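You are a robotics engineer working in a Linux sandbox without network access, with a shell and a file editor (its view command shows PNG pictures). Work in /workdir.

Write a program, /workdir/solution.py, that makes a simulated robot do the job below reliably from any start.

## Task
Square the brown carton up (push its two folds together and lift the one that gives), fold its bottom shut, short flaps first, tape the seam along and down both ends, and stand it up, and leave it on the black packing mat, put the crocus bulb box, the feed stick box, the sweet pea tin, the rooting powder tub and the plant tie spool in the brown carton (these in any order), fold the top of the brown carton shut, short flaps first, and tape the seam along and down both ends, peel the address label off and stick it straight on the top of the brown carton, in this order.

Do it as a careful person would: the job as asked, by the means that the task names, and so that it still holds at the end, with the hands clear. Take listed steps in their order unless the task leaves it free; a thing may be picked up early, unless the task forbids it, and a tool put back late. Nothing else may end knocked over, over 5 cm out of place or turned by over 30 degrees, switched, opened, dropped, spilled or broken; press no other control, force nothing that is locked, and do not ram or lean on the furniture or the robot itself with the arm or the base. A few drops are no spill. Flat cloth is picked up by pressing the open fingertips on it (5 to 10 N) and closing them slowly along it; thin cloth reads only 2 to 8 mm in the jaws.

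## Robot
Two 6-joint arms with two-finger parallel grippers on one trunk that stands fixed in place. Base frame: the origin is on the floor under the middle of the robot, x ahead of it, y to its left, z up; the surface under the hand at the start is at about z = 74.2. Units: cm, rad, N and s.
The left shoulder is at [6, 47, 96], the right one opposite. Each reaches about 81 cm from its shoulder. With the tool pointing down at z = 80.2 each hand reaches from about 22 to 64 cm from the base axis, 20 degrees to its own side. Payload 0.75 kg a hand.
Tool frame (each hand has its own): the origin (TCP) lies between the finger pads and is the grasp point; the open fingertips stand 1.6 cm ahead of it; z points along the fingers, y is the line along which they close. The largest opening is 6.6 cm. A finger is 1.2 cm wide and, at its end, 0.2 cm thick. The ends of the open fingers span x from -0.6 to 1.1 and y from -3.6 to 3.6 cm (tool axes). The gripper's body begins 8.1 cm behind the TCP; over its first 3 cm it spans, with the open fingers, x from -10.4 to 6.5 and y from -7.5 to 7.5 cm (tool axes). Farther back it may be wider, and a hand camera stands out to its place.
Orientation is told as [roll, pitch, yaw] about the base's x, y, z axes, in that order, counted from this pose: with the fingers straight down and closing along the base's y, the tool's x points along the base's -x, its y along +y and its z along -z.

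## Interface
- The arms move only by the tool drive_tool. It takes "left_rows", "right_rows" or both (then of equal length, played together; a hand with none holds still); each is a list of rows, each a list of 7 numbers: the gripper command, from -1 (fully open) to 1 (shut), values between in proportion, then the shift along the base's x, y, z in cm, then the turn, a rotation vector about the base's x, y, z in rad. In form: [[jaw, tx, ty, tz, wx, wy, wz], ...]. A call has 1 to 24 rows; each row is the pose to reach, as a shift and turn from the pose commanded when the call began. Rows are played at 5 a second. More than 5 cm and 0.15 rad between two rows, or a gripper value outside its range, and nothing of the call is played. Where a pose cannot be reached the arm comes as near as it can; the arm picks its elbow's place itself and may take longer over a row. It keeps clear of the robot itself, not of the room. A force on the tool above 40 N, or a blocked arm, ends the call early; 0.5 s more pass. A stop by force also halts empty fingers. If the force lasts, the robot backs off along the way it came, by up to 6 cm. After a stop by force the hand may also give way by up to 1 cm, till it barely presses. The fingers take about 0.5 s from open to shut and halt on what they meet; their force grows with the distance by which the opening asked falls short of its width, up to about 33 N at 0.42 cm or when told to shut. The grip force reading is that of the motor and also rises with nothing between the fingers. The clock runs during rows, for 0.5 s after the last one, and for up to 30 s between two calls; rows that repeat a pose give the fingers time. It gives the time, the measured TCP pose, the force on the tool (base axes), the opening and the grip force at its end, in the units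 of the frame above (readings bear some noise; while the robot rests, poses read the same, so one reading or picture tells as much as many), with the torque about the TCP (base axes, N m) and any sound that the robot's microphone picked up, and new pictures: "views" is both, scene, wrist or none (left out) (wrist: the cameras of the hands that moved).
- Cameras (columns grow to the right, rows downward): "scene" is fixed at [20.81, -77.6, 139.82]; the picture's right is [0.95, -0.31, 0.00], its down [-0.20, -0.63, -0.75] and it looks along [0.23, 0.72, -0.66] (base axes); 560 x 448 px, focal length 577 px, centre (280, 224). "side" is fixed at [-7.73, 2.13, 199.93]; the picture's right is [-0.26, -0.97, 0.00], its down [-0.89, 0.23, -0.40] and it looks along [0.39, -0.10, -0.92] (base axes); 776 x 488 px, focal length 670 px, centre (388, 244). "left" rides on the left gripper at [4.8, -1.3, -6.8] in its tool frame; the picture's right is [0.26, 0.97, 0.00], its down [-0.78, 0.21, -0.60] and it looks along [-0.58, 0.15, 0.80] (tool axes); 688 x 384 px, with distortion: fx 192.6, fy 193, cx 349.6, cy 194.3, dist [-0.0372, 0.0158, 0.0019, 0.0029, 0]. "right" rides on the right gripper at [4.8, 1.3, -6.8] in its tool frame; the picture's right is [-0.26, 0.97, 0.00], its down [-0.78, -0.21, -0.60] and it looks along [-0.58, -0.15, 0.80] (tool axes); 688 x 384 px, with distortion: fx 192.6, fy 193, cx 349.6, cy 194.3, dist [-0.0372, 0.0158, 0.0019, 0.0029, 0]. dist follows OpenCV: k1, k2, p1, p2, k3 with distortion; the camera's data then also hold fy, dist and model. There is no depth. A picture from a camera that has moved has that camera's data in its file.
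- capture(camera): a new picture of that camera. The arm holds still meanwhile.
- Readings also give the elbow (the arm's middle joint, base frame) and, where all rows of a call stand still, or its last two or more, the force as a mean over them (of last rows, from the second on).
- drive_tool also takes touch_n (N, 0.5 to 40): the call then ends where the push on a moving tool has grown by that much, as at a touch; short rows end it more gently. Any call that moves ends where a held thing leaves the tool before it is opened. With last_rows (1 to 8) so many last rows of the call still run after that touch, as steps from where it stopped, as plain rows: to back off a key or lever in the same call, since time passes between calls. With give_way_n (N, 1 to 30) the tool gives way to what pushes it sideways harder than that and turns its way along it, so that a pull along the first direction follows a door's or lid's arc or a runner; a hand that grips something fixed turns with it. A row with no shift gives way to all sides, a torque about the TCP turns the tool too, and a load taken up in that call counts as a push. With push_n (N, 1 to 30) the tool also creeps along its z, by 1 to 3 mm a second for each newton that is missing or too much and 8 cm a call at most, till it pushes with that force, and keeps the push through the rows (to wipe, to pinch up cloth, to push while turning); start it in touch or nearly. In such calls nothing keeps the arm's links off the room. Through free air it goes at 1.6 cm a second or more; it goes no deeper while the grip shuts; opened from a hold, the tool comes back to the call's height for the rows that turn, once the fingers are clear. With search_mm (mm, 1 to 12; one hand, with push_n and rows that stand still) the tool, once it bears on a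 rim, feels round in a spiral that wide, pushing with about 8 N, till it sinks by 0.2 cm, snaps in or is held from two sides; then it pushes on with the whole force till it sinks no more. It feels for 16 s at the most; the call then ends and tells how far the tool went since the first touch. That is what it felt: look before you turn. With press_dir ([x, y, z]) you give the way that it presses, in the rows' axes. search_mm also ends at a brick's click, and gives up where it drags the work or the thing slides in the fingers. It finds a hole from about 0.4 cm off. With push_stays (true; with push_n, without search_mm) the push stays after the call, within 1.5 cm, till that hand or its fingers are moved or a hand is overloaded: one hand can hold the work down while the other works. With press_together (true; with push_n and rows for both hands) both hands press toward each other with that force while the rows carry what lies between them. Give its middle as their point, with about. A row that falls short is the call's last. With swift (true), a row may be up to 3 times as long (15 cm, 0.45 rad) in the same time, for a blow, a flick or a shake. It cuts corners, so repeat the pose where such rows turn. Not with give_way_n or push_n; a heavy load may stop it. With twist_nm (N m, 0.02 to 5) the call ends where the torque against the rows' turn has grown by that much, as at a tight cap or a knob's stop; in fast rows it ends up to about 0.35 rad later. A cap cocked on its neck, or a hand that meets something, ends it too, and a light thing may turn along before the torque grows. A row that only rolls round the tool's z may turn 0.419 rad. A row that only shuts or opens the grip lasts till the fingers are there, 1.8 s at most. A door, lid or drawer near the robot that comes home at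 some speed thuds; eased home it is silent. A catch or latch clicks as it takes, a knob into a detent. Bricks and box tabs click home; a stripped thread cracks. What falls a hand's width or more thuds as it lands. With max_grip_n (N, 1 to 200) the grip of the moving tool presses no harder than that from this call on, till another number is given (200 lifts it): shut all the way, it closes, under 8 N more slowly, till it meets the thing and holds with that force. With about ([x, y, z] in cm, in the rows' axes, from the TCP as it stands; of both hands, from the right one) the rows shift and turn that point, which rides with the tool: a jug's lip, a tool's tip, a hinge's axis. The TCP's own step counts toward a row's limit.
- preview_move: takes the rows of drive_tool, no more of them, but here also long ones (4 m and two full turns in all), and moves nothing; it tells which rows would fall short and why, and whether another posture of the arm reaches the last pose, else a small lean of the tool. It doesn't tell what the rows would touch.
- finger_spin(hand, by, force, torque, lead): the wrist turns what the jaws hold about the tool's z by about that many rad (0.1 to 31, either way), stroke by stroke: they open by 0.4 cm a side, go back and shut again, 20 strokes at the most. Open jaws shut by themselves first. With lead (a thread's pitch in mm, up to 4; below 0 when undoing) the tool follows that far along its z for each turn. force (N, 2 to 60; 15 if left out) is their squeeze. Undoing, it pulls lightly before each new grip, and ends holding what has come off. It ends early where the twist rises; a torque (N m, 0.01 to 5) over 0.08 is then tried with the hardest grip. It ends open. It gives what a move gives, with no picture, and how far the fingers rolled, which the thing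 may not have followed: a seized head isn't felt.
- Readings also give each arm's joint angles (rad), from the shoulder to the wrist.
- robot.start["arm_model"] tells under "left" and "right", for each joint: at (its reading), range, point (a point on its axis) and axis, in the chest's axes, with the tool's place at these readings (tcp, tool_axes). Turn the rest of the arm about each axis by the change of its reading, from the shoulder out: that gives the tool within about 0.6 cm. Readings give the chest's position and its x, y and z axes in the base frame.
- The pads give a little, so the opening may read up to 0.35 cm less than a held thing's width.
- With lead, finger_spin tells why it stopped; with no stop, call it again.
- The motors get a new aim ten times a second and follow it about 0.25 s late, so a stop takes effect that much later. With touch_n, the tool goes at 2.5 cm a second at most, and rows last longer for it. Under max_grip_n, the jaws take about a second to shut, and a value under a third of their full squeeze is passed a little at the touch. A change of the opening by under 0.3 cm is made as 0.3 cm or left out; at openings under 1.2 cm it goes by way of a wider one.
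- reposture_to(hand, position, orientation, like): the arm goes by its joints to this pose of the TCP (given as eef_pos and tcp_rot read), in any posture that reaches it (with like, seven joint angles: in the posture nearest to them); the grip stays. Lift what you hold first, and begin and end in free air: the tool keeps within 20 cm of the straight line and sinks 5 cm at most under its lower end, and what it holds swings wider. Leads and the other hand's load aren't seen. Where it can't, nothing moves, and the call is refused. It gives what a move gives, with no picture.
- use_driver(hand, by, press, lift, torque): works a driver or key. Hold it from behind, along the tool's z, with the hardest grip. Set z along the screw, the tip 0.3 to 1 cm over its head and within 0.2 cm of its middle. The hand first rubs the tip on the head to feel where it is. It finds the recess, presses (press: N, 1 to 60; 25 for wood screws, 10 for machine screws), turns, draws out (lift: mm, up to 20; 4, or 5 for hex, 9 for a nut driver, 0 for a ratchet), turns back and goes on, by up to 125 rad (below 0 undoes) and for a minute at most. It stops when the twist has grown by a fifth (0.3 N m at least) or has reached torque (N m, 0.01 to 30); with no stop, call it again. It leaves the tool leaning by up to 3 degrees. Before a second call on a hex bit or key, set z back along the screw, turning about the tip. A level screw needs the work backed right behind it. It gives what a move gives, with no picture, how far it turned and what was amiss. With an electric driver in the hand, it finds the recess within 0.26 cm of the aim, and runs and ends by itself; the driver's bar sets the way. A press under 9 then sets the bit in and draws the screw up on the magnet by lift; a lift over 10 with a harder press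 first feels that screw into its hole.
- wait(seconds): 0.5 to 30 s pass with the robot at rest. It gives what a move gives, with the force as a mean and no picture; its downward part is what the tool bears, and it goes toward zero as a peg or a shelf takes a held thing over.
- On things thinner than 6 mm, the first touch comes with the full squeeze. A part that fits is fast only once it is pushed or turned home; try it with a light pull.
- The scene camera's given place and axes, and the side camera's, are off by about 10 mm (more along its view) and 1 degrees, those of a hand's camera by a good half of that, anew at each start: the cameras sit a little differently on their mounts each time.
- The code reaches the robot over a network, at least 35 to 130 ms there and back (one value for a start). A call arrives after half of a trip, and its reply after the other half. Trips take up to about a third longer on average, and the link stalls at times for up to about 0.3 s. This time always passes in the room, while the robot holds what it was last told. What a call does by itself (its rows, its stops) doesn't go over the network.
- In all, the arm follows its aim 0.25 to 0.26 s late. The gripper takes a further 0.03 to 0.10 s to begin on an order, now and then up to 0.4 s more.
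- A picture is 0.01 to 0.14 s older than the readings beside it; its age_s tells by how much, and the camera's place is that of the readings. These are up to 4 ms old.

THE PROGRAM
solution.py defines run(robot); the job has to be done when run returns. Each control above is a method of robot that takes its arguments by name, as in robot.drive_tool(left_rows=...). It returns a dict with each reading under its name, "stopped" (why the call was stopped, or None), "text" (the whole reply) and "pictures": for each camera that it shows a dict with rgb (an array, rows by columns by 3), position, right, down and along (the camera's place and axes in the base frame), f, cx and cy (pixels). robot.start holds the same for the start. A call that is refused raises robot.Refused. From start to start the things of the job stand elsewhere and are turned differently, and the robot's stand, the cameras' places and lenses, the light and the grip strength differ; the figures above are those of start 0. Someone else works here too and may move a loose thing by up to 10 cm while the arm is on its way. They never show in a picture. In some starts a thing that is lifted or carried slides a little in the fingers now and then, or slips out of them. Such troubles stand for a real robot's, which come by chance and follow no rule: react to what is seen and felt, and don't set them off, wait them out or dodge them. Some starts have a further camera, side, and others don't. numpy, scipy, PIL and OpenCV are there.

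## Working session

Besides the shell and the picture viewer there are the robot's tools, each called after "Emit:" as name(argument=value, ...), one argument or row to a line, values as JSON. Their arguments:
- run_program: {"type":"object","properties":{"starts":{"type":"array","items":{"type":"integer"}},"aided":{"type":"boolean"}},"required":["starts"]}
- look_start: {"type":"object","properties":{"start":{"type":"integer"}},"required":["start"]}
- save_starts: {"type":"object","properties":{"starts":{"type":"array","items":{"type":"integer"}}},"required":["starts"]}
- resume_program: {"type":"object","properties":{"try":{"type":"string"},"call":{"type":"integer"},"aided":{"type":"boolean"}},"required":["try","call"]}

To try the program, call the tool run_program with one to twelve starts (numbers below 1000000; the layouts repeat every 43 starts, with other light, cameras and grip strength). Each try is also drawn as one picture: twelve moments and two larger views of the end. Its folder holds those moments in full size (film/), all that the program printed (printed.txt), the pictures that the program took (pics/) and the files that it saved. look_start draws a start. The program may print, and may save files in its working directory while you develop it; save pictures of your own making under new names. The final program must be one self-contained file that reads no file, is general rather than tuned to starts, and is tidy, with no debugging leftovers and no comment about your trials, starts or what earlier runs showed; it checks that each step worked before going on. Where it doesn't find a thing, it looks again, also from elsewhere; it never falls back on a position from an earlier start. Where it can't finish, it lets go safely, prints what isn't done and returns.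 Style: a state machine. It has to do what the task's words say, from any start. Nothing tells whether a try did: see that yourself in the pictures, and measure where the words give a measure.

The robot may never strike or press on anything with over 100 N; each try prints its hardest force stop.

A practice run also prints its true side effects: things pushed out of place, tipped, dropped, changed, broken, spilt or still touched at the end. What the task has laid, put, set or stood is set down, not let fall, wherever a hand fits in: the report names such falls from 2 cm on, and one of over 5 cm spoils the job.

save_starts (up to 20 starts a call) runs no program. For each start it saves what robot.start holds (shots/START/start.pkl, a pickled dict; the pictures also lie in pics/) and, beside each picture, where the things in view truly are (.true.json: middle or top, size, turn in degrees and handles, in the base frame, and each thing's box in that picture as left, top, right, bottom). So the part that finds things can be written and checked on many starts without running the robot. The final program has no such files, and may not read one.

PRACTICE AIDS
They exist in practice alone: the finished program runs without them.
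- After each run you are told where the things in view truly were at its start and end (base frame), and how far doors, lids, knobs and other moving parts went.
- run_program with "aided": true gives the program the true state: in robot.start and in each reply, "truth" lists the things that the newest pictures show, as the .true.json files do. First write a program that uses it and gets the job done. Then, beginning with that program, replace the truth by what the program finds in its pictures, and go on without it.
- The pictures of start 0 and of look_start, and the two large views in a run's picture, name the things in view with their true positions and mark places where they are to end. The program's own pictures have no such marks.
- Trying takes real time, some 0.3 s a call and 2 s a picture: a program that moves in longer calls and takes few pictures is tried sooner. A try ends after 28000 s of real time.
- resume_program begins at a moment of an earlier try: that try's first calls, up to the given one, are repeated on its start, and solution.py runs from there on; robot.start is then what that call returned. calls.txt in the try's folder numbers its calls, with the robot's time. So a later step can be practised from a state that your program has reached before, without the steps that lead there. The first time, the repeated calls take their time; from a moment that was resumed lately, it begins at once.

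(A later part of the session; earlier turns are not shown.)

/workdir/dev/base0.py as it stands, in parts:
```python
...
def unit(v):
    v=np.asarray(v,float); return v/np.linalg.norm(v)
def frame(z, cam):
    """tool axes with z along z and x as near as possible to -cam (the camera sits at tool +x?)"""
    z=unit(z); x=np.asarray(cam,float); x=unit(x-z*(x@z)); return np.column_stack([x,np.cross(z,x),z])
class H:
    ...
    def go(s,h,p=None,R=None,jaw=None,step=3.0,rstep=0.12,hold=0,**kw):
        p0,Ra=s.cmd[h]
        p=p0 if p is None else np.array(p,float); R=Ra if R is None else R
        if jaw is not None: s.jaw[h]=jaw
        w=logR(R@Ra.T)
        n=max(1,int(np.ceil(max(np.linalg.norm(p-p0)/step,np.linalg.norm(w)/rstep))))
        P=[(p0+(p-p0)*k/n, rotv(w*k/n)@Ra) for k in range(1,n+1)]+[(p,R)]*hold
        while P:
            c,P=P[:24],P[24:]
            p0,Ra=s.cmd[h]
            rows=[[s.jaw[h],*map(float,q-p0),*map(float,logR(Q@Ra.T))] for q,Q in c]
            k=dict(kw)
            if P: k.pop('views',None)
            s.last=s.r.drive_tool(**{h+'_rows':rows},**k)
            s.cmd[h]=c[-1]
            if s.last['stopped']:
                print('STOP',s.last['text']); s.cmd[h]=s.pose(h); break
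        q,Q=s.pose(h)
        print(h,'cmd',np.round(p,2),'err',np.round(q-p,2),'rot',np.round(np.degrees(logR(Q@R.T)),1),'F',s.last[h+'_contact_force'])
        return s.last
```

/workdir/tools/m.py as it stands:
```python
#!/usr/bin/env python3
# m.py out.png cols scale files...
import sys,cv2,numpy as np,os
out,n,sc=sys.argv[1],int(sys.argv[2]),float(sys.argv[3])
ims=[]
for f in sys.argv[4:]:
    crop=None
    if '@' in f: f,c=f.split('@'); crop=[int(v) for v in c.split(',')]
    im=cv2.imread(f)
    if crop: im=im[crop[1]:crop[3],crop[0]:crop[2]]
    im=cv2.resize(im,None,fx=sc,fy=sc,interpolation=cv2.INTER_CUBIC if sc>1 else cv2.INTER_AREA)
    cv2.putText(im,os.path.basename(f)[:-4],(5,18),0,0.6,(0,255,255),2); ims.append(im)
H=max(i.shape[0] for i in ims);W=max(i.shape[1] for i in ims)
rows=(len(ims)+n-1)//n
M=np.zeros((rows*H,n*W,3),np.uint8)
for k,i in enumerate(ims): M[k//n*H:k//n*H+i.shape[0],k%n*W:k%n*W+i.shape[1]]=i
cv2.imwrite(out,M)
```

View /workdir/tmp/a.png

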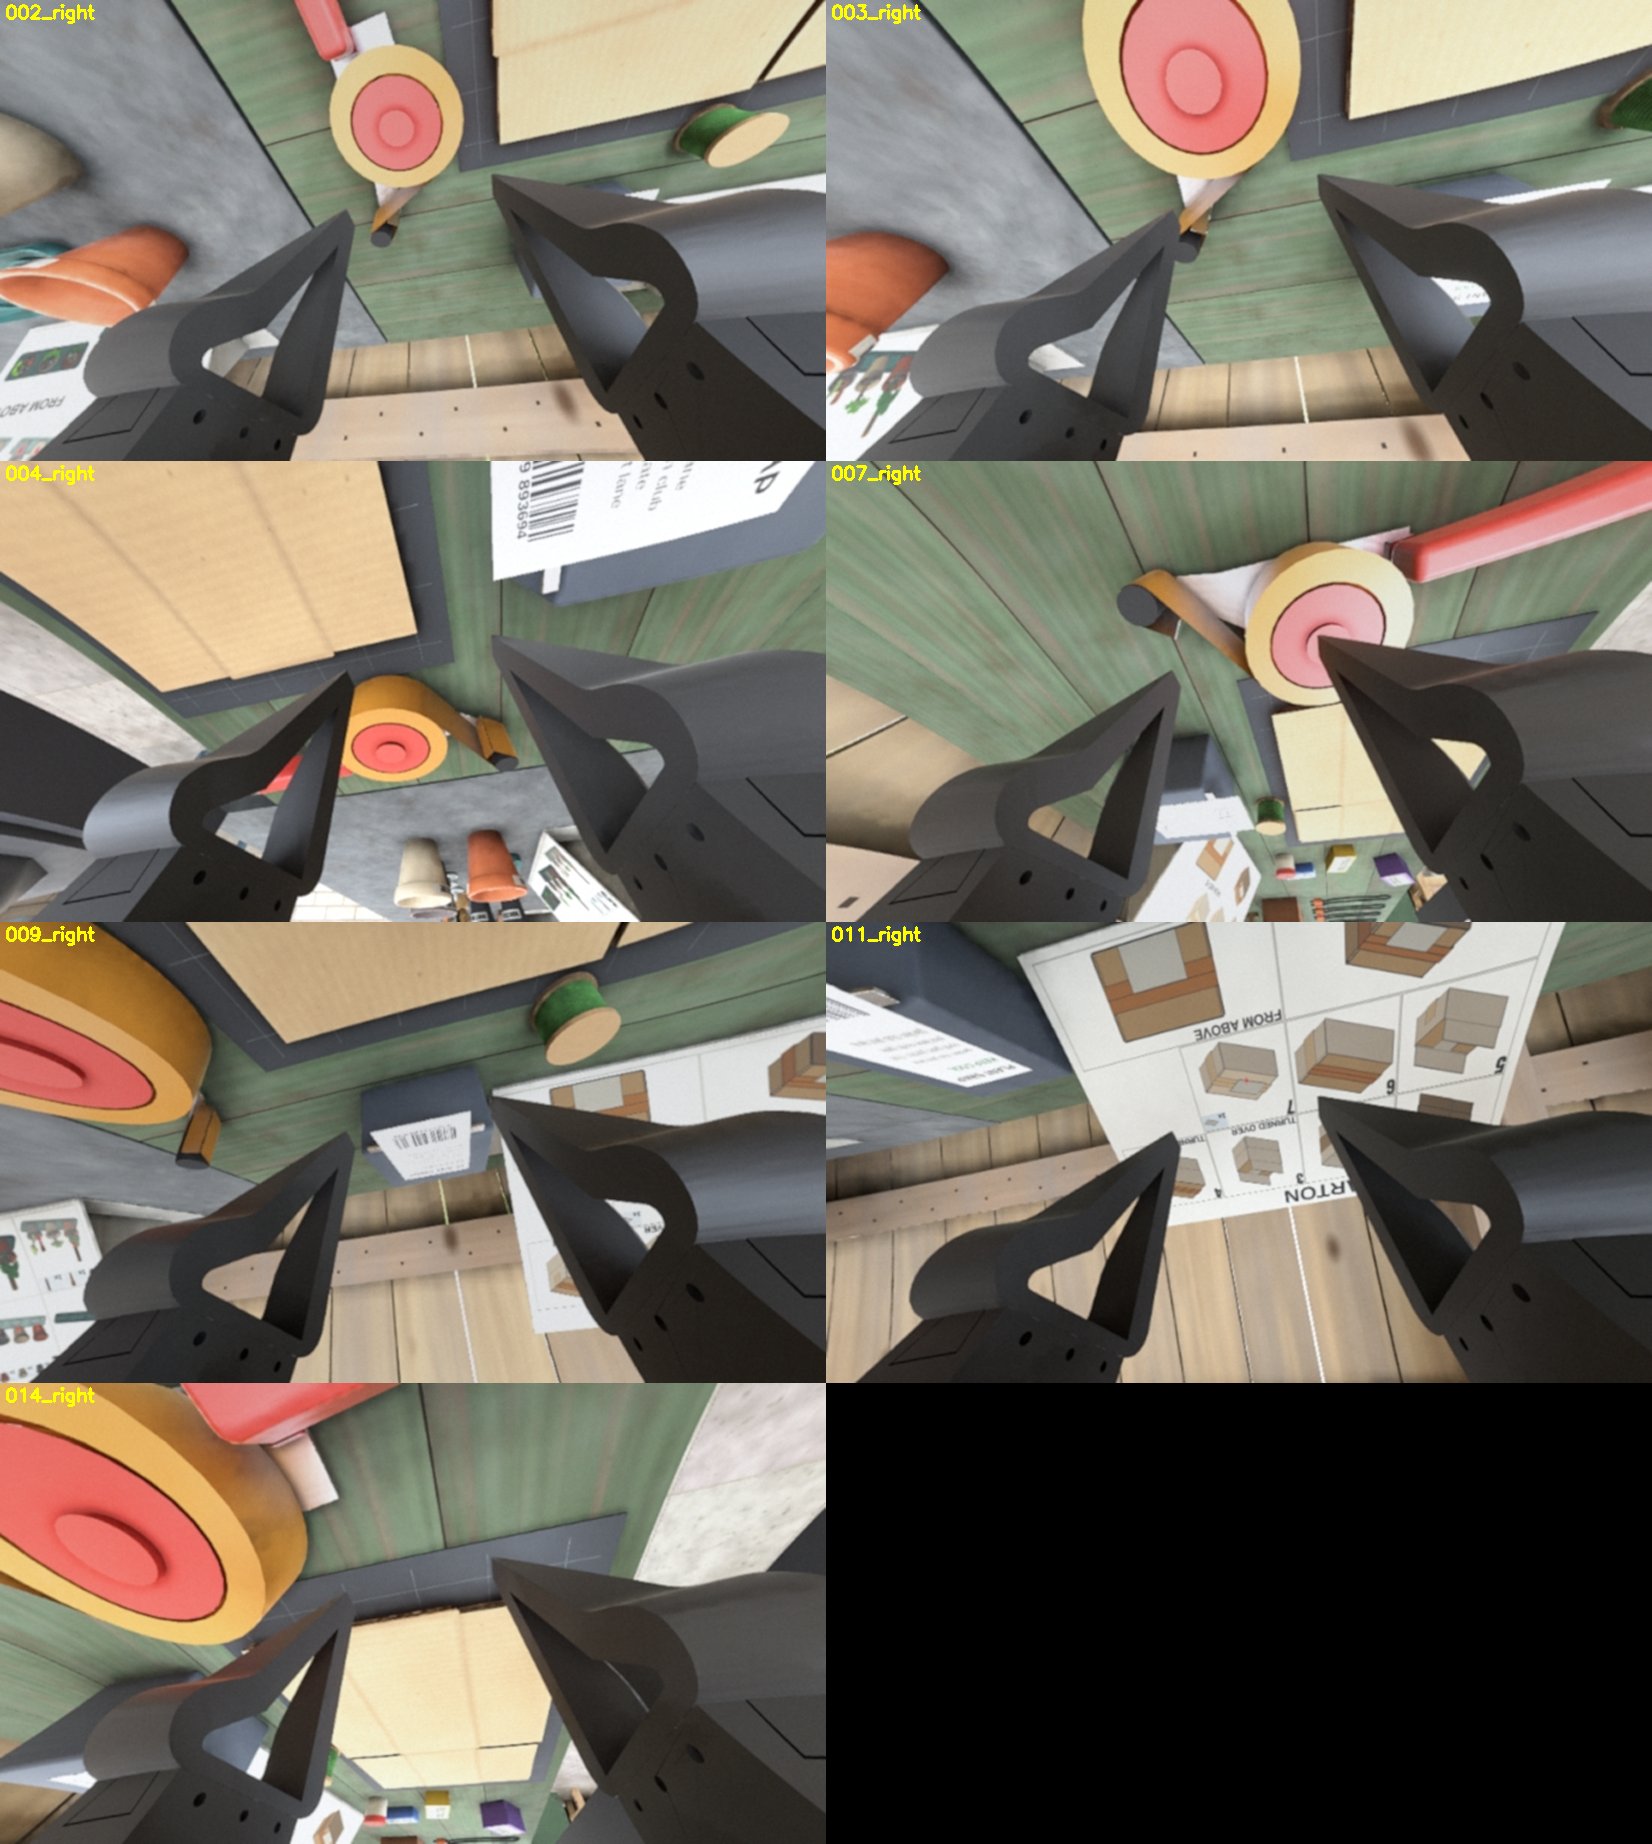

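View /workdir/runs/003_start0/film.png

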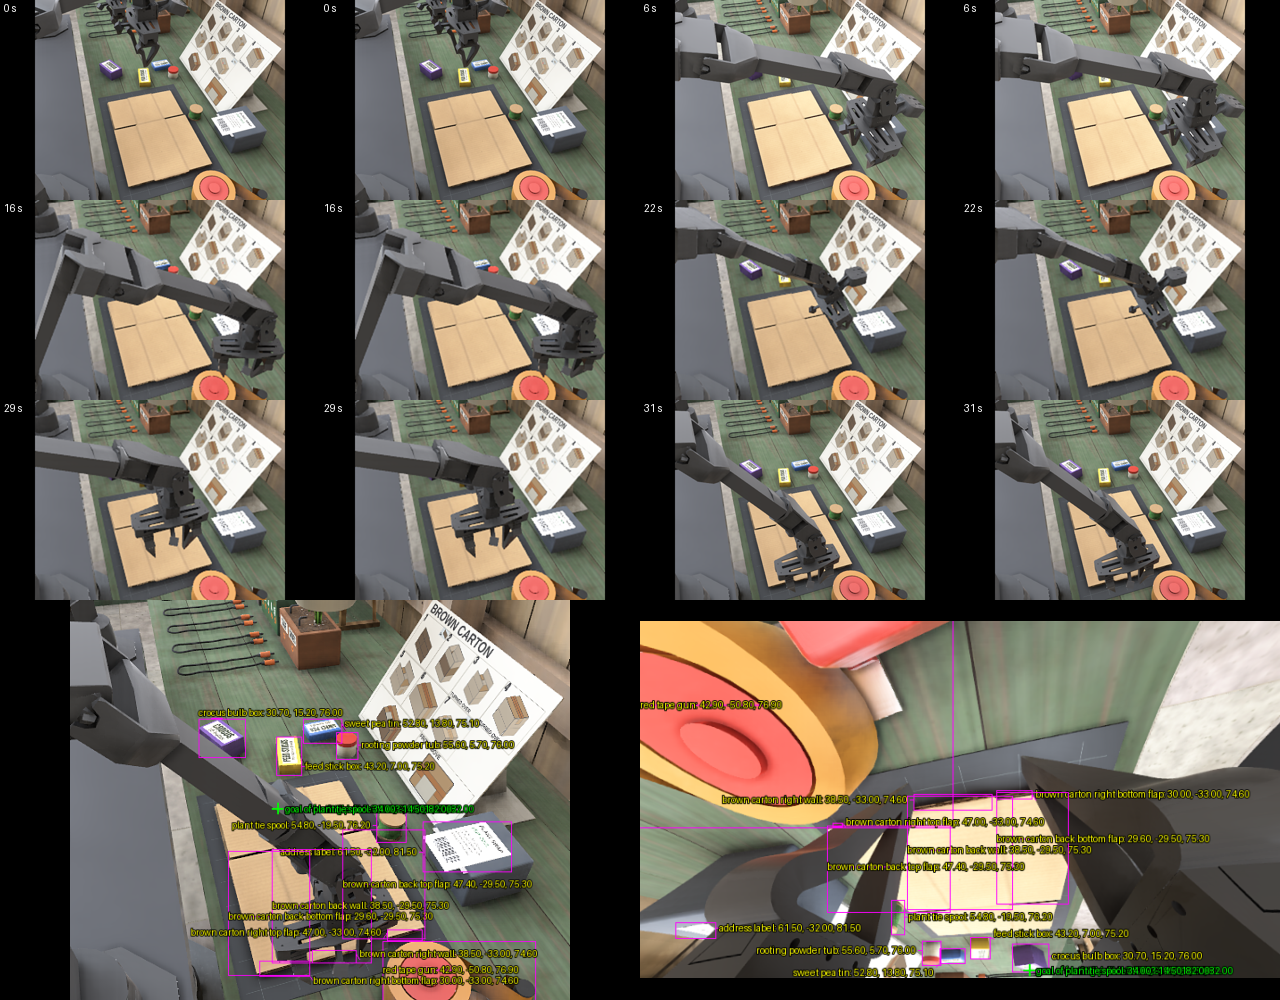

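```bash
cd /workdir; cat > dev/e2.py <<'E'
def look_from(cam_pos, target, xdir, side='right'):
    """tool pose so that the camera is at cam_pos and target in the clear upper middle of the picture"""
    s=1 if side=='right' else -1
    c=np.array([4.8,1.3*s,-6.8])
    al=np.array([-0.58,-0.15*s,0.80]); dn=np.array([-0.78,-0.21*s,-0.60])
    v=unit(al-0.45*dn)
    w=unit(np.array(target,float)-cam_pos)
    x=np.array([1.,0,0]); x=unit(x-v*(x@v)); A=np.column_stack([x,np.cross(v,x),v])
    R=frame(w,xdir)@A.T
    return np.array(cam_pos)-R@c,R
def run(robot):
    h=H(robot)
    D=[0,0,-1]
    h.go('right',[48,-48,92],frame(D,[-1,0,0]))
    T=[57,-52,78]
    for cp,xd in [([55,-51,89],[-1,0,0]),([62,-50,88],[-1,0,0]),([58,-43,86],[0,1,0]),([63,-44,86],[0,1,0])]:
        p,R=look_from(np.array(cp,float),T,xd)
        print(p)
        p[2]=max(p[2],82.5)
        h.go('right',p,R,views='wrist')
    h.go('right',[40,-40,100],frame(D,[-1,0,0]))
    r=robot.capture(camera='side')
    r=robot.capture(camera='scene')
E
cat dev/base0.py dev/e2.py > solution.py
```

```text
(no output)
```

Emit:
run_program(
  starts=[0],
)

```text
start 0: the program ran to its end; ended at 15 s after 8 calls; force stops 0; side effects: none; picture: runs/004_start0/film.png
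truly, at the start (base frame, cm): brown carton middle [38.5, -14.5, 74.4], turned -90.0 degrees; black packing mat top [38.5, -22.0, 74.2], turned 90.0 degrees; crocus bulb box middle [30.7, 15.2, 76.0], turned -66.0 degrees; brown carton inside top [34.0, -14.5, 82.0], turned -90.0 degrees; feed stick box middle [43.2, 7.0, 75.2], turned 80.0 degrees; sweet pea tin middle [52.8, 13.8, 75.1], turned -177.0 degrees; rooting powder tub middle [55.6, 5.7, 76.0], turned -179.0 degrees; plant tie spool middle [54.8, -19.5, 76.2], turned -24.0 degrees; address label middle [61.5, -32.0, 81.5], turned -90.0 degrees; hanging planter middle [57.0, 26.0, 121.1], turned 90.0 degrees; brown carton back wall middle [38.5, -29.5, 75.3], turned to 178.0 degrees (shut 90.0, open 0.0); brown carton back bottom flap middle [29.6, -29.5, 75.3], turned to 0.0 degrees (shut 90.0, open 0.0); brown carton left wall middle [38.5, -11.0, 75.0], turned to 2.0 degrees (shut 90.0, open 0.0); brown carton front bottom flap middle [29.6, -14.5, 74.4], turned to 0.0 degrees (shut 90.0, open 0.0); brown carton left bottom flap middle [30.0, -11.0, 75.0], turned to 0.0 degrees (shut 90.0, open 0.0); brown carton right wall middle [38.5, -33.0, 74.6], turned to 2.0 degrees (shut 90.0, open 0.0)
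truly, at the end (base frame, cm): brown carton middle [38.5, -14.5, 74.4], turned -90.0 degrees; black packing mat top [38.5, -22.0, 74.2], turned 90.0 degrees; crocus bulb box middle [30.7, 15.2, 76.0], turned -66.0 degrees; brown carton inside top [34.0, -14.5, 82.0], turned -90.0 degrees; feed stick box middle [43.2, 7.0, 75.2], turned 80.0 degrees; sweet pea tin middle [52.8, 13.8, 75.1], turned -177.0 degrees; rooting powder tub middle [55.6, 5.7, 76.0], turned -179.0 degrees; plant tie spool middle [54.8, -19.5, 76.2], turned -24.0 degrees; address label middle [61.5, -32.0, 81.5], turned -90.0 degrees; red tape gun middle [42.9, -50.8, 76.9], turned 5.0 degrees; brown carton right wall middle [38.5, -33.0, 74.6], turned to 2.0 degrees (shut 90.0, open 0.0); brown carton back wall middle [38.5, -29.5, 75.3], turned to 178.0 degrees (shut 90.0, open 0.0); brown carton right top flap middle [47.0, -33.0, 74.6], turned to -0.0 degrees (shut 90.0, open 0.0); brown carton right bottom flap middle [30.0, -33.0, 74.6], turned to -0.0 degrees (shut 90.0, open 0.0); brown carton back top flap middle [47.4, -29.5, 75.3], turned to 0.0 degrees (shut 90.0, open 0.0); brown carton back bottom flap middle [29.6, -29.5, 75.3], turned to 0.0 degrees (shut 90.0, open 0.0)
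truly, parts that move: brown carton back wall turns from 90 (shut) to 0 (open) degrees: 178 at the start, 178 to 178 on the way, 178 at the end; brown carton back bottom flap turns from 90 (shut) to 0 (open) degrees: 0 at the start, 0 to 0 on the way, 0 at the end; brown carton left wall turns from 90 (shut) to 0 (open) degrees: 2 at the start, 2 to 2 on the way, 2 at the end; brown carton front bottom flap turns from 90 (shut) to 0 (open) degrees: 0 at the start, 0 to 0 on the way, 0 at the end; brown carton left bottom flap turns from 90 (shut) to 0 (open) degrees: 0 at the start, 0 to 0 on the way, 0 at the end; brown carton right wall turns from 90 (shut) to 0 (open) degrees: 2 at the start, 2 to 2 on the way, 2 at the end; brown carton right top flap turns from 90 (shut) to 0 (open) degrees: -0 at the start, -0 to -0 on the way, -0 at the end; brown carton back top flap turns from 90 (shut) to 0 (open) degrees: 0 at the start, 0 to 0 on the way, 0 at the end
right cmd [ 48. -48.  92.] err [-0.58  0.17  0.12] rot [0.7 0.3 0.2] F [-5.6, 0.5, -0.4]
[ 59.58209268 -52.57639686  82.1087447 ]
right cmd [ 59.58 -52.58  82.5 ] err [-0.69  0.51 -0.2 ] rot [1.3 0.6 0.2] F [-10.3, 0.8, 1.3]
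[ 61.53346863 -52.5668001   79.98976369]
right cmd [ 61.53 -52.57  82.5 ] err [-1.92 -0.13 -1.57] rot [  4.6 -18.8   2.4] F [10.7, -0.8, -3.8]
[ 56.7244351  -50.91830407  83.42252162]
right cmd [ 56.72 -50.92  83.42] err [-1.75 -0.11 -0.12] rot [-20.6  -1.    6.4] F [-7.5, -2.2, 2.6]
[ 59.85300006 -51.36244808  83.38069672]
right cmd [ 59.85 -51.36  83.38] err [-1.51  0.29 -0.12] rot [-15.5  -2.   15.7] F [-15.1, -2.2, 2.0]
right cmd [ 40. -40. 100.] err [-1.06  0.07  0.16] rot [  3.8 -20.7   2.6] F [4.6, 1.7, 1.6]
```

```bash
cd /workdir/runs/004_start0; ls pics; cat printed.txt | head -30; cd pics; ../../../tools/m.py /workdir/tmp/a.png 2 2 $(for f in $(ls 0*_right.png | tail -n +2); do echo $f@180,0,560,260; done)
```

```text
000_left.json
000_left.png
000_right.json
000_right.png
000_scene.json
000_scene.png
000_side.json
000_side.png
002_right.json
002_right.png
003_right.json
003_right.png
005_right.json
005_right.png
006_right.json
006_right.png
009_side.json
009_side.png
010_scene.json
010_scene.png
right cmd [ 48. -48.  92.] err [-0.58  0.17  0.12] rot [0.7 0.3 0.2] F [-5.6, 0.5, -0.4]
[ 59.58209268 -52.57639686  82.1087447 ]
right cmd [ 59.58 -52.58  82.5 ] err [-0.69  0.51 -0.2 ] rot [1.3 0.6 0.2] F [-10.3, 0.8, 1.3]
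[ 61.53346863 -52.5668001   79.98976369]
right cmd [ 61.53 -52.57  82.5 ] err [-1.92 -0.13 -1.57] rot [  4.6 -18.8   2.4] F [10.7, -0.8, -3.8]
[ 56.7244351  -50.91830407  83.42252162]
right cmd [ 56.72 -50.92  83.42] err [-1.75 -0.11 -0.12] rot [-20.6  -1.    6.4] F [-7.5, -2.2, 2.6]
[ 59.85300006 -51.36244808  83.38069672]
right cmd [ 59.85 -51.36  83.38] err [-1.51  0.29 -0.12] rot [-15.5  -2.   15.7] F [-15.1, -2.2, 2.0]
right cmd [ 40. -40. 100.] err [-1.06  0.07  0.16] rot [  3.8 -20.7   2.6] F [4.6, 1.7, 1.6]
```

View /workdir/tmp/a.png

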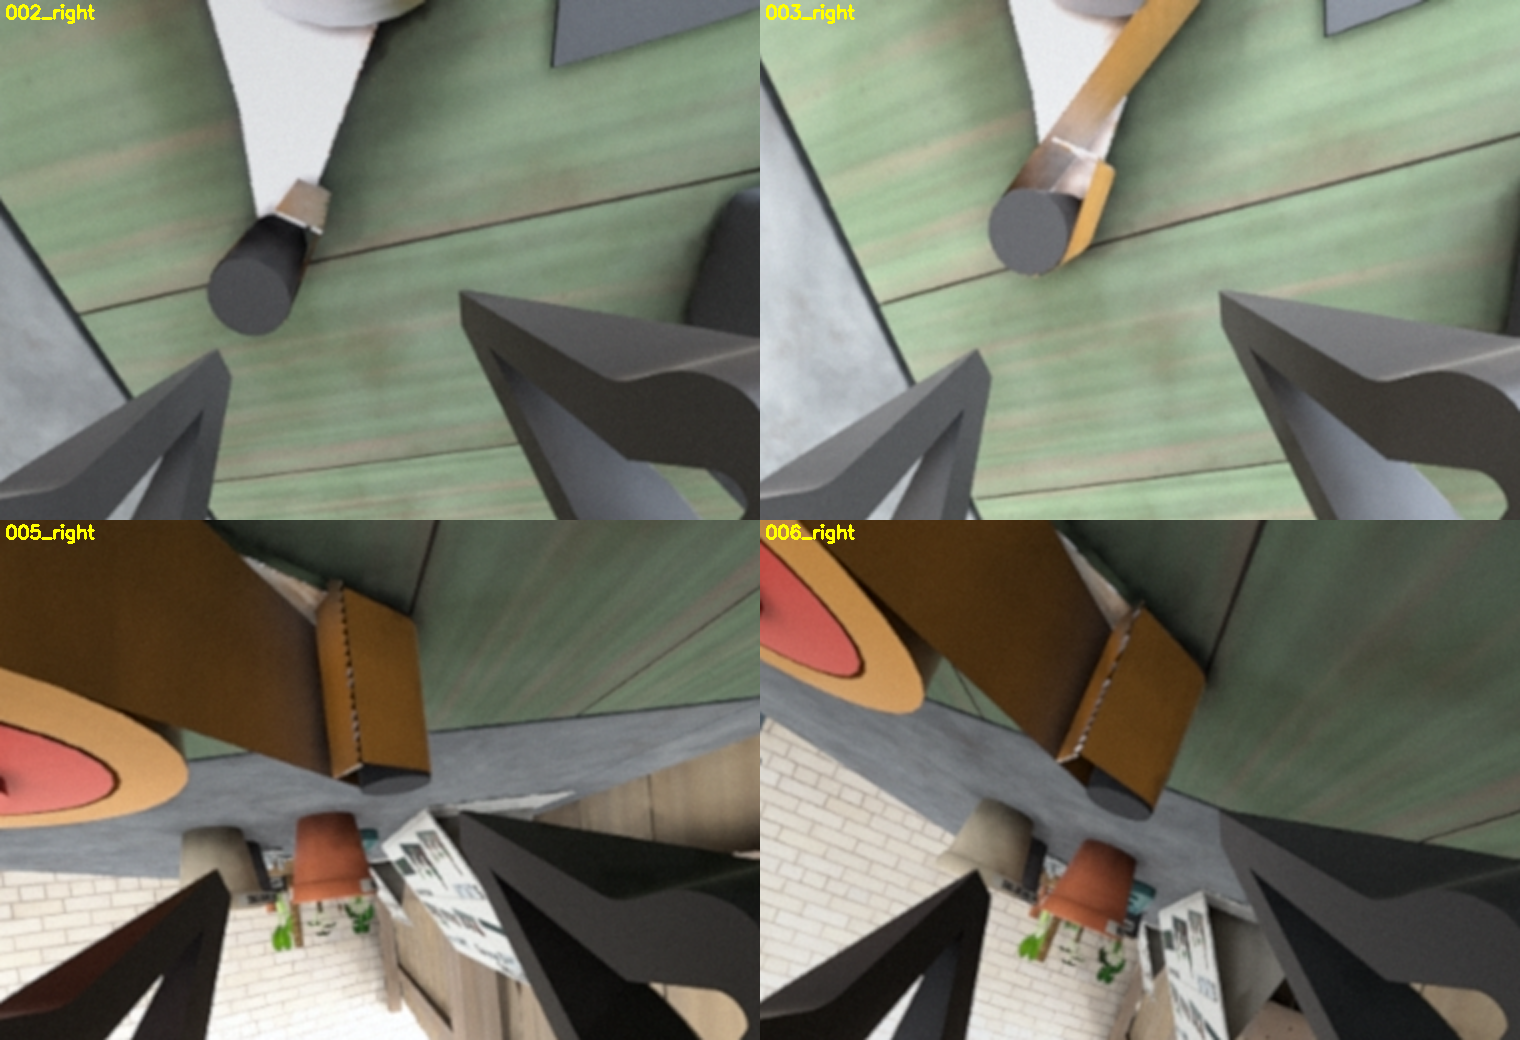

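```bash
cd /workdir; cat > dev/kin.py <<'E'
import numpy as np, cv2
from scipy.spatial.transform import Rotation as Rot
R0 = np.diag([-1.0, 1.0, -1.0])
def rpy2R(r): return Rot.from_euler('xyz', r).as_matrix() @ R0
def R2rpy(R): return Rot.from_matrix(R @ R0).as_euler('xyz')
def rotv(v): return cv2.Rodrigues(np.asarray(v,float))[0]
def logR(R): return Rot.from_matrix(R).as_rotvec()
def unit(v):
    v=np.asarray(v,float); return v/np.linalg.norm(v)
def frame(z, x):
    z=unit(z); x=np.asarray(x,float); x=unit(x-z*(x@z)); return np.column_stack([x,np.cross(z,x),z])
def Rx(a): c,s=np.cos(a),np.sin(a); return np.array([[1,0,0],[0,c,-s],[0,s,c]])
def Ry(a): c,s=np.cos(a),np.sin(a); return np.array([[c,0,s],[0,1,0],[-s,0,c]])
def Rz(a): c,s=np.cos(a),np.sin(a); return np.array([[c,-s,0],[s,c,0],[0,0,1]])
SG={'left':-1.0,'right':1.0}
SH={'left':np.array([6,47,96.]),'right':np.array([6,-47,96.])}
UP=np.array([5.955,0,30.]); FORE=30.0; HAND=19.98
LIM=np.array([[-3.054,3.054],[-1.815,1.2217],[0.035,3.1067],[-3.054,3.054],[-1.8326,2.199],[-3.054,3.054]])
def fk(h,q,full=False):
    s=SG[h]
    A=Rz(s*q[0]); B=A@Ry(q[1]); e=SH[h]+B@UP
    C=B@Ry(q[2]); w=e+C[:,2]*FORE
    D=C@Rz(s*q[3]); E=D@Ry(q[4]); F=E@Rz(s*q[5])
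    p=w+F[:,2]*HAND
    if full:
        ax=np.array([[0,0,s],A[:,1],A[:,1],s*C[:,2],D[:,1],s*F[:,2]]); pt=np.array([SH[h],SH[h],e,w,w,w])
        return p,F,ax,pt
    return p,F
def jac(h,q):
    p,F,ax,pt=fk(h,q,True)
    return np.vstack([np.cross(ax,p-pt).T,ax.T])
def ik(h,p,R,near=None):
    s=SG[h]; w=p-R[:,2]*HAND-SH[h]
    q0=np.arctan2(w[1],w[0]); r=np.hypot(w[0],w[1]); d=np.hypot(r,w[2]); L=np.linalg.norm(UP); off=np.arctan2(UP[0],UP[2])
    c=(d*d-L*L-FORE**2)/(2*L*FORE)
    if abs(c)>1: return None
    b=np.arccos(c); a=np.arctan2(r,w[2])-np.arctan2(FORE*np.sin(b),L+FORE*np.cos(b))
    q1=a-off; q2=b+off
    M=(Rz(q0)@Ry(q1+q2)).T@R
    q4=np.arccos(np.clip(M[2,2],-1,1)); q3=np.arctan2(M[1,2],M[0,2]); q5=np.arctan2(M[2,1],-M[2,0])
    wrap=lambda x:(x+np.pi)%(2*np.pi)-np.pi
    S=[np.array([s*q0,q1,q2,s*q3,q4,s*q5]),np.array([s*q0,q1,q2,s*wrap(q3+np.pi),-q4,s*wrap(q5+np.pi)])]
    if near is None: return S[0]
    for q in S:
        for i in (3,5): q[i]=near[i]+wrap(q[i]-near[i])
    return min(S,key=lambda q:np.abs(q-near).sum())
def margin(q): return -9 if q is None else min((q-LIM[:,0]).min(),(LIM[:,1]-q).min())
def q6(a): return np.array([a[0],a[1],a[3],a[4],a[5],a[6]],float)
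E
cat > tmp/t.py <<'E'
import sys; sys.path.insert(0,'dev')
from kin import *
import pickle,glob
for s in [0,1,2,14,16,22]:
    d=pickle.load(open(f'shots/{s}/start.pkl','rb'))
    for h in ('left','right'):
        m=d['arm_model'][h]; q=q6(m['at']); p,R=fk(h,q)
        print(s,h,np.round(p-[0,0,96]-m['tcp'],3),np.round(np.degrees(logR(R@np.array(m['tool_axes']))),2), np.round(ik(h,p,R,q)-q,4), np.round(p-d[h+'_eef_pos'],2))
E
python3 tmp/t.py
cat > dev/e3.py <<'E'
import pickle
def run(robot):
    rng=np.random.default_rng(1)
    last=robot.start
    cmd={h:(np.array(last[h+'_eef_pos'],float), rpy2R(last[h+'_tcp_rot'])) for h in ('left','right')}
    log=[]
    def strip(r): return {k:v for k,v in r.items() if k not in ('truth',)}
    log.append((dict(cmd),strip(last)))
    for it in range(60):
        tg={}
        for h in ('left','right'):
            s=SG[h]
            while True:
                q=q6(last[h+'_joint angles'])
                if it%3==0:
                    p=np.array([rng.uniform(28,42),-s*rng.uniform(16,32)-8,rng.uniform(88,100)])
                    R=rotv(rng.normal(0,0.3,3))@frame([0,0.4*s,-1],Rz(rng.uniform(-1.3,1.3)+s*0.8)@[-1,0,0])
                else:
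                    p=cmd[h][0]+rng.normal(0,1.2,3); R=rotv(rng.normal(0,0.06,3))@cmd[h][1]
                w=logR(R@cmd[h][1].T); ok=np.linalg.norm(w)<2.8
                for t in np.linspace(0,1,20):
                    q=ik(h,cmd[h][0]+(p-cmd[h][0])*t,rotv(w*t)@cmd[h][1],q)
                    if margin(q)<0.1 or q[4]<0.3 or q[2]<0.6: ok=False;break
                if ok: break
            tg[h]=(p,R,w)
        n=int(np.ceil(max(max(np.linalg.norm(tg[h][0]-cmd[h][0])/3,np.linalg.norm(tg[h][2])/0.12) for h in tg)))
        rows={h+'_rows':[[-1,*map(float,(tg[h][0]-cmd[h][0])*k/n),*map(float,tg[h][2]*k/n)] for k in range(1,n+1)] for h in tg}
        last=robot.drive_tool(**rows,views='wrist' if it%3==0 else 'none')
        cmd={h:tg[h][:2] for h in tg}
        if last['stopped'] or 'short' in last['text']: print(last['text'])
        log.append((dict(cmd),strip(last)))
    pickle.dump(log,open('log.pkl','wb'))
E
cat dev/kin.py dev/e3.py > solution.py
```

```text
0 left [-0.012  0.001 -0.01 ] [ 0.    0.04 -0.05] [ 0. -0.  0.  0.  0.  0.] [-0.03 -0.01  0.  ]
0 right [-0.005 -0.002 -0.006] [-0.    0.05  0.04] [-0.  0.  0.  0.  0.  0.] [-0.01  0.01  0.  ]
1 left [-0.012  0.006 -0.007] [ 0.    0.05 -0.05] [ 0.  0.  0.  0. -0.  0.] [-0.02 -0.01 -0.01]
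1 right [-0.006  0.004 -0.008] [0.   0.05 0.05] [ 0.  0. -0.  0.  0.  0.] [ 0.    0.01 -0.02]
2 left [-0.01  -0.002  0.001] [-0.01  0.05 -0.05] [ 0.  0. -0.  0.  0.  0.] [-0.01 -0.02 -0.01]
2 right [-0.012  0.001 -0.011] [0.   0.05 0.05] [ 0. -0.  0.  0. -0.  0.] [-0.01 -0.01  0.01]
14 left [-0.008 -0.006 -0.003] [-0.    0.04 -0.05] [-0.  0. -0.  0.  0.  0.] [ 0.03 -0.03 -0.02]
14 right [-0.004  0.002 -0.001] [0.01 0.05 0.04] [ 0. -0.  0.  0. -0.  0.] [-0.01 -0.02 -0.01]
16 left [-0.014 -0.004 -0.008] [-0.01  0.05 -0.05] [ 0.  0.  0.  0. -0.  0.] [-0.02 -0.01 -0.02]
16 right [-0.012 -0.    -0.004] [-0.    0.05  0.04] [-0.  0. -0.  0.  0.  0.] [-0.   -0.01 -0.01]
22 left [-0.004 -0.004 -0.007] [-0.    0.05 -0.04] [ 0. -0.  0.  0. -0.  0.] [ 0.01  0.01 -0.01]
22 right [-0.007 -0.    -0.005] [0.   0.04 0.05] [-0. -0.  0.  0. -0.  0.] [ 0.   -0.   -0.02]
```

Emit:
run_program(
  starts=[0],
  aided=true,
)

```text
start 0: the program ran to its end; ended at 93 s after 60 calls; force stops 0; side effects: none; picture: runs/005_start0/film.png
truly, at the start (base frame, cm): brown carton middle [38.5, -14.5, 74.4], turned -90.0 degrees; black packing mat top [38.5, -22.0, 74.2], turned 90.0 degrees; crocus bulb box middle [30.7, 15.2, 76.0], turned -66.0 degrees; brown carton inside top [34.0, -14.5, 82.0], turned -90.0 degrees; feed stick box middle [43.2, 7.0, 75.2], turned 80.0 degrees; sweet pea tin middle [52.8, 13.8, 75.1], turned -177.0 degrees; rooting powder tub middle [55.6, 5.7, 76.0], turned -179.0 degrees; plant tie spool middle [54.8, -19.5, 76.2], turned -24.0 degrees; address label middle [61.5, -32.0, 81.5], turned -90.0 degrees; hanging planter middle [57.0, 26.0, 121.1], turned 90.0 degrees; brown carton back wall middle [38.5, -29.5, 75.3], turned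 to 178.0 degrees (shut 90.0, open 0.0); brown carton back bottom flap middle [29.6, -29.5, 75.3], turned to 0.0 degrees (shut 90.0, open 0.0); brown carton left wall middle [38.5, -11.0, 75.0], turned to 2.0 degrees (shut 90.0, open 0.0); brown carton front bottom flap middle [29.6, -14.5, 74.4], turned to 0.0 degrees (shut 90.0, open 0.0); brown carton left bottom flap middle [30.0, -11.0, 75.0], turned to 0.0 degrees (shut 90.0, open 0.0); brown carton right wall middle [38.5, -33.0, 74.6], turned to 2.0 degrees (shut 90.0, open 0.0)
truly, at the end (base frame, cm): brown carton middle [38.5, -14.5, 74.4], turned -90.0 degrees; black packing mat top [38.5, -22.0, 74.2], turned 90.0 degrees; crocus bulb box middle [30.7, 15.2, 76.0], turned -66.0 degrees; brown carton inside top [34.0, -14.5, 82.0], turned -90.0 degrees; feed stick box middle [43.2, 7.0, 75.2], turned 80.0 degrees; sweet pea tin middle [52.8, 13.8, 75.1], turned -177.0 degrees; rooting powder tub middle [55.6, 5.7, 76.0], turned -179.0 degrees; plant tie spool middle [54.8, -19.5, 76.2], turned -24.0 degrees; address label middle [61.5, -32.0, 81.5], turned -90.0 degrees; brown carton right wall middle [38.5, -33.0, 74.6], turned to 2.0 degrees (shut 90.0, open 0.0); brown carton right bottom flap middle [30.0, -33.0, 74.6], turned to -0.0 degrees (shut 90.0, open 0.0); brown carton back wall middle [38.5, -29.5, 75.3], turned to 178.0 degrees (shut 90.0, open 0.0); brown carton back bottom flap middle [29.6, -29.5, 75.3], turned to 0.0 degrees (shut 90.0, open 0.0); red tape gun middle [42.9, -50.8, 76.9], turned 5.0 degrees; brown carton right top flap middle [47.0, -33.0, 74.6], turned to -0.0 degrees (shut 90.0, open 0.0); brown carton back top flap middle [47.4, -29.5, 75.3], turned to 0.0 degrees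 (shut 90.0, open 0.0)
truly, parts that move: brown carton back wall turns from 90 (shut) to 0 (open) degrees: 178 at the start, 178 to 178 on the way, 178 at the end; brown carton back bottom flap turns from 90 (shut) to 0 (open) degrees: 0 at the start, 0 to 0 on the way, 0 at the end; brown carton left wall turns from 90 (shut) to 0 (open) degrees: 2 at the start, 2 to 2 on the way, 2 at the end; brown carton front bottom flap turns from 90 (shut) to 0 (open) degrees: 0 at the start, 0 to 0 on the way, 0 at the end; brown carton left bottom flap turns from 90 (shut) to 0 (open) degrees: 0 at the start, 0 to 0 on the way, 0 at the end; brown carton right wall turns from 90 (shut) to 0 (open) degrees: 2 at the start, 2 to 2 on the way, 2 at the end; brown carton right bottom flap turns from 90 (shut) to 0 (open) degrees: -0 at the start, -0 to -0 on the way, -0 at the end; brown carton right top flap turns from 90 (shut) to 0 (open) degrees: -0 at the start, -0 to -0 on the way, -0 at the end
```

```bash
cd /workdir; ls runs/005_start0; cat > tmp/t.py <<'E'
import sys; sys.path.insert(0,'dev')
from kin import *
import pickle
import matplotlib; matplotlib.use('Agg'); import matplotlib.pyplot as plt
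log=pickle.load(open('runs/005_start0/log.pkl','rb'))
fig,ax=plt.subplots(4,6,figsize=(18,10))
for hi,h in enumerate(('left','right')):
    Q=[];C=[];T=[]
    for cmd,r in log:
        q=q6(r[h+'_joint angles']); c=ik(h,*cmd[h],q)
        J=jac(h,q); W=np.r_[np.array(r[h+'_contact_force'])/100,r[h+'_ft_torque']]
        Q.append(q);C.append(c);T.append(J.T@W)
    Q,C,T=map(np.array,(Q,C,T))
    for j in range(6):
        ax[hi*2,j].plot(np.clip(np.diff(C[:,j]),-.15,.15),(Q-C)[1:,j],'.');ax[hi*2,j].grid()
        ax[hi*2+1,j].plot((Q-C)[1:,j],T[1:,j],'.');ax[hi*2+1,j].grid()
        print(h,j,np.polyfit((Q-C)[1:,j],T[1:,j],1).round(2))
plt.tight_layout();plt.savefig('tmp/a.png',dpi=70)
E
python3 tmp/t.py
```

```text
calls.txt
film
film.png
log.pkl
pics
printed.txt
solution.pyTraceback (most recent call last):
  File "/workdir/tmp/t.py", line 4, in <module>
    import matplotlib; matplotlib.use('Agg'); import matplotlib.pyplot as plt
    ^^^^^^^^^^^^^^^^^
ModuleNotFoundError: No module named 'matplotlib'
```

```bash
cd /workdir; pip list 2>/dev/null; which gcc g++; cat > tools/plot.py <<'E'
import numpy as np, cv2
COL=[(200,60,0),(0,0,220),(0,150,0),(160,0,160),(0,140,220),(90,90,90)]
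def panel(series,w=300,h=220,title='',line=False,equal=False):
    im=np.full((h,w,3),255,np.uint8)
    X=np.concatenate([np.asarray(s[0],float) for s in series]);Y=np.concatenate([np.asarray(s[1],float) for s in series])
    x0,x1,y0,y1=X.min(),X.max(),Y.min(),Y.max()
    if x1==x0:x1+=1
    if y1==y0:y1+=1
    f=lambda x,y:(int(30+(x-x0)/(x1-x0)*(w-40)),int(h-20-(y-y0)/(y1-y0)*(h-40)))
    if x0<0<x1: cv2.line(im,f(0,y0),f(0,y1),(200,200,200))
    if y0<0<y1: cv2.line(im,f(x0,0),f(x1,0),(200,200,200))
    for k,s in enumerate(series):
        P=[f(x,y) for x,y in zip(*s)]
        for p in P: cv2.circle(im,p,2,COL[k%6],-1)
        if line: cv2.polylines(im,[np.array(P)],False,COL[k%6])
    for t,p in (('%.3g'%x0,(25,h-5)),('%.3g'%x1,(w-45,h-5)),('%.3g'%y0,(0,h-20)),('%.3g'%y1,(0,25)),(title,(60,12))): cv2.putText(im,t,p,0,0.38,(0,0,0))
    cv2.rectangle(im,(0,0),(w-1,h-1),(0,0,0))
    return im
def grid(ims,n,out):
    while len(ims)%n: ims.append(np.zeros_like(ims[0]))
    cv2.imwrite(out,np.vstack([np.hstack(ims[i:i+n]) for i in range(0,len(ims),n)]))
E
cat > tmp/t.py <<'E'
import sys; sys.path[:0]=['dev','tools']
from kin import *
from plot import *
import pickle
log=pickle.load(open('runs/005_start0/log.pkl','rb'))
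A=[[] for j in range(6)];B=[[] for j in range(6)]
for hi,h in enumerate(('left','right')):
    Q=[];C=[];T=[]
    for cmd,r in log:
        q=q6(r[h+'_joint angles']); c=ik(h,*cmd[h],q)
        J=jac(h,q); W=np.r_[np.array(r[h+'_contact_force'])/100,r[h+'_ft_torque']]
        Q.append(q);C.append(c);T.append(J.T@W)
    Q,C,T=map(np.array,(Q,C,T))
    for j in range(6):
        A[j].append((np.clip(C[1:,j]-Q[:-1,j],-.15,.15),(Q-C)[1:,j]))
        B[j].append(((Q-C)[1:,j],T[1:,j]))
        print(h,j,np.polyfit((Q-C)[1:,j],T[1:,j],1).round(2))
grid([panel(a,250,220,'lag vs step j%d'%j) for j,a in enumerate(A)]+[panel(a,250,220,'tau vs lag') for a in B],6,'tmp/a.png')
E
python3 tmp/t.py
```

```text
left 0 [17.89  0.03]
left 1 [30.91  0.33]
left 2 [54.17  0.21]
left 3 [-1.41  0.01]
left 4 [2.5  0.02]
left 5 [0.35 0.02]
right 0 [15.48  0.06]
right 1 [-2.34  0.17]
right 2 [92.16  0.35]
right 3 [-2.91 -0.  ]
right 4 [-22.06   0.36]
right 5 [1.98 0.01]which: no gcc in (/usr/local/sbin:/usr/local/bin:/usr/sbin:/usr/bin:/sbin:/bin)
which: no g++ in (/usr/local/sbin:/usr/local/bin:/usr/sbin:/usr/bin:/sbin:/bin)
```

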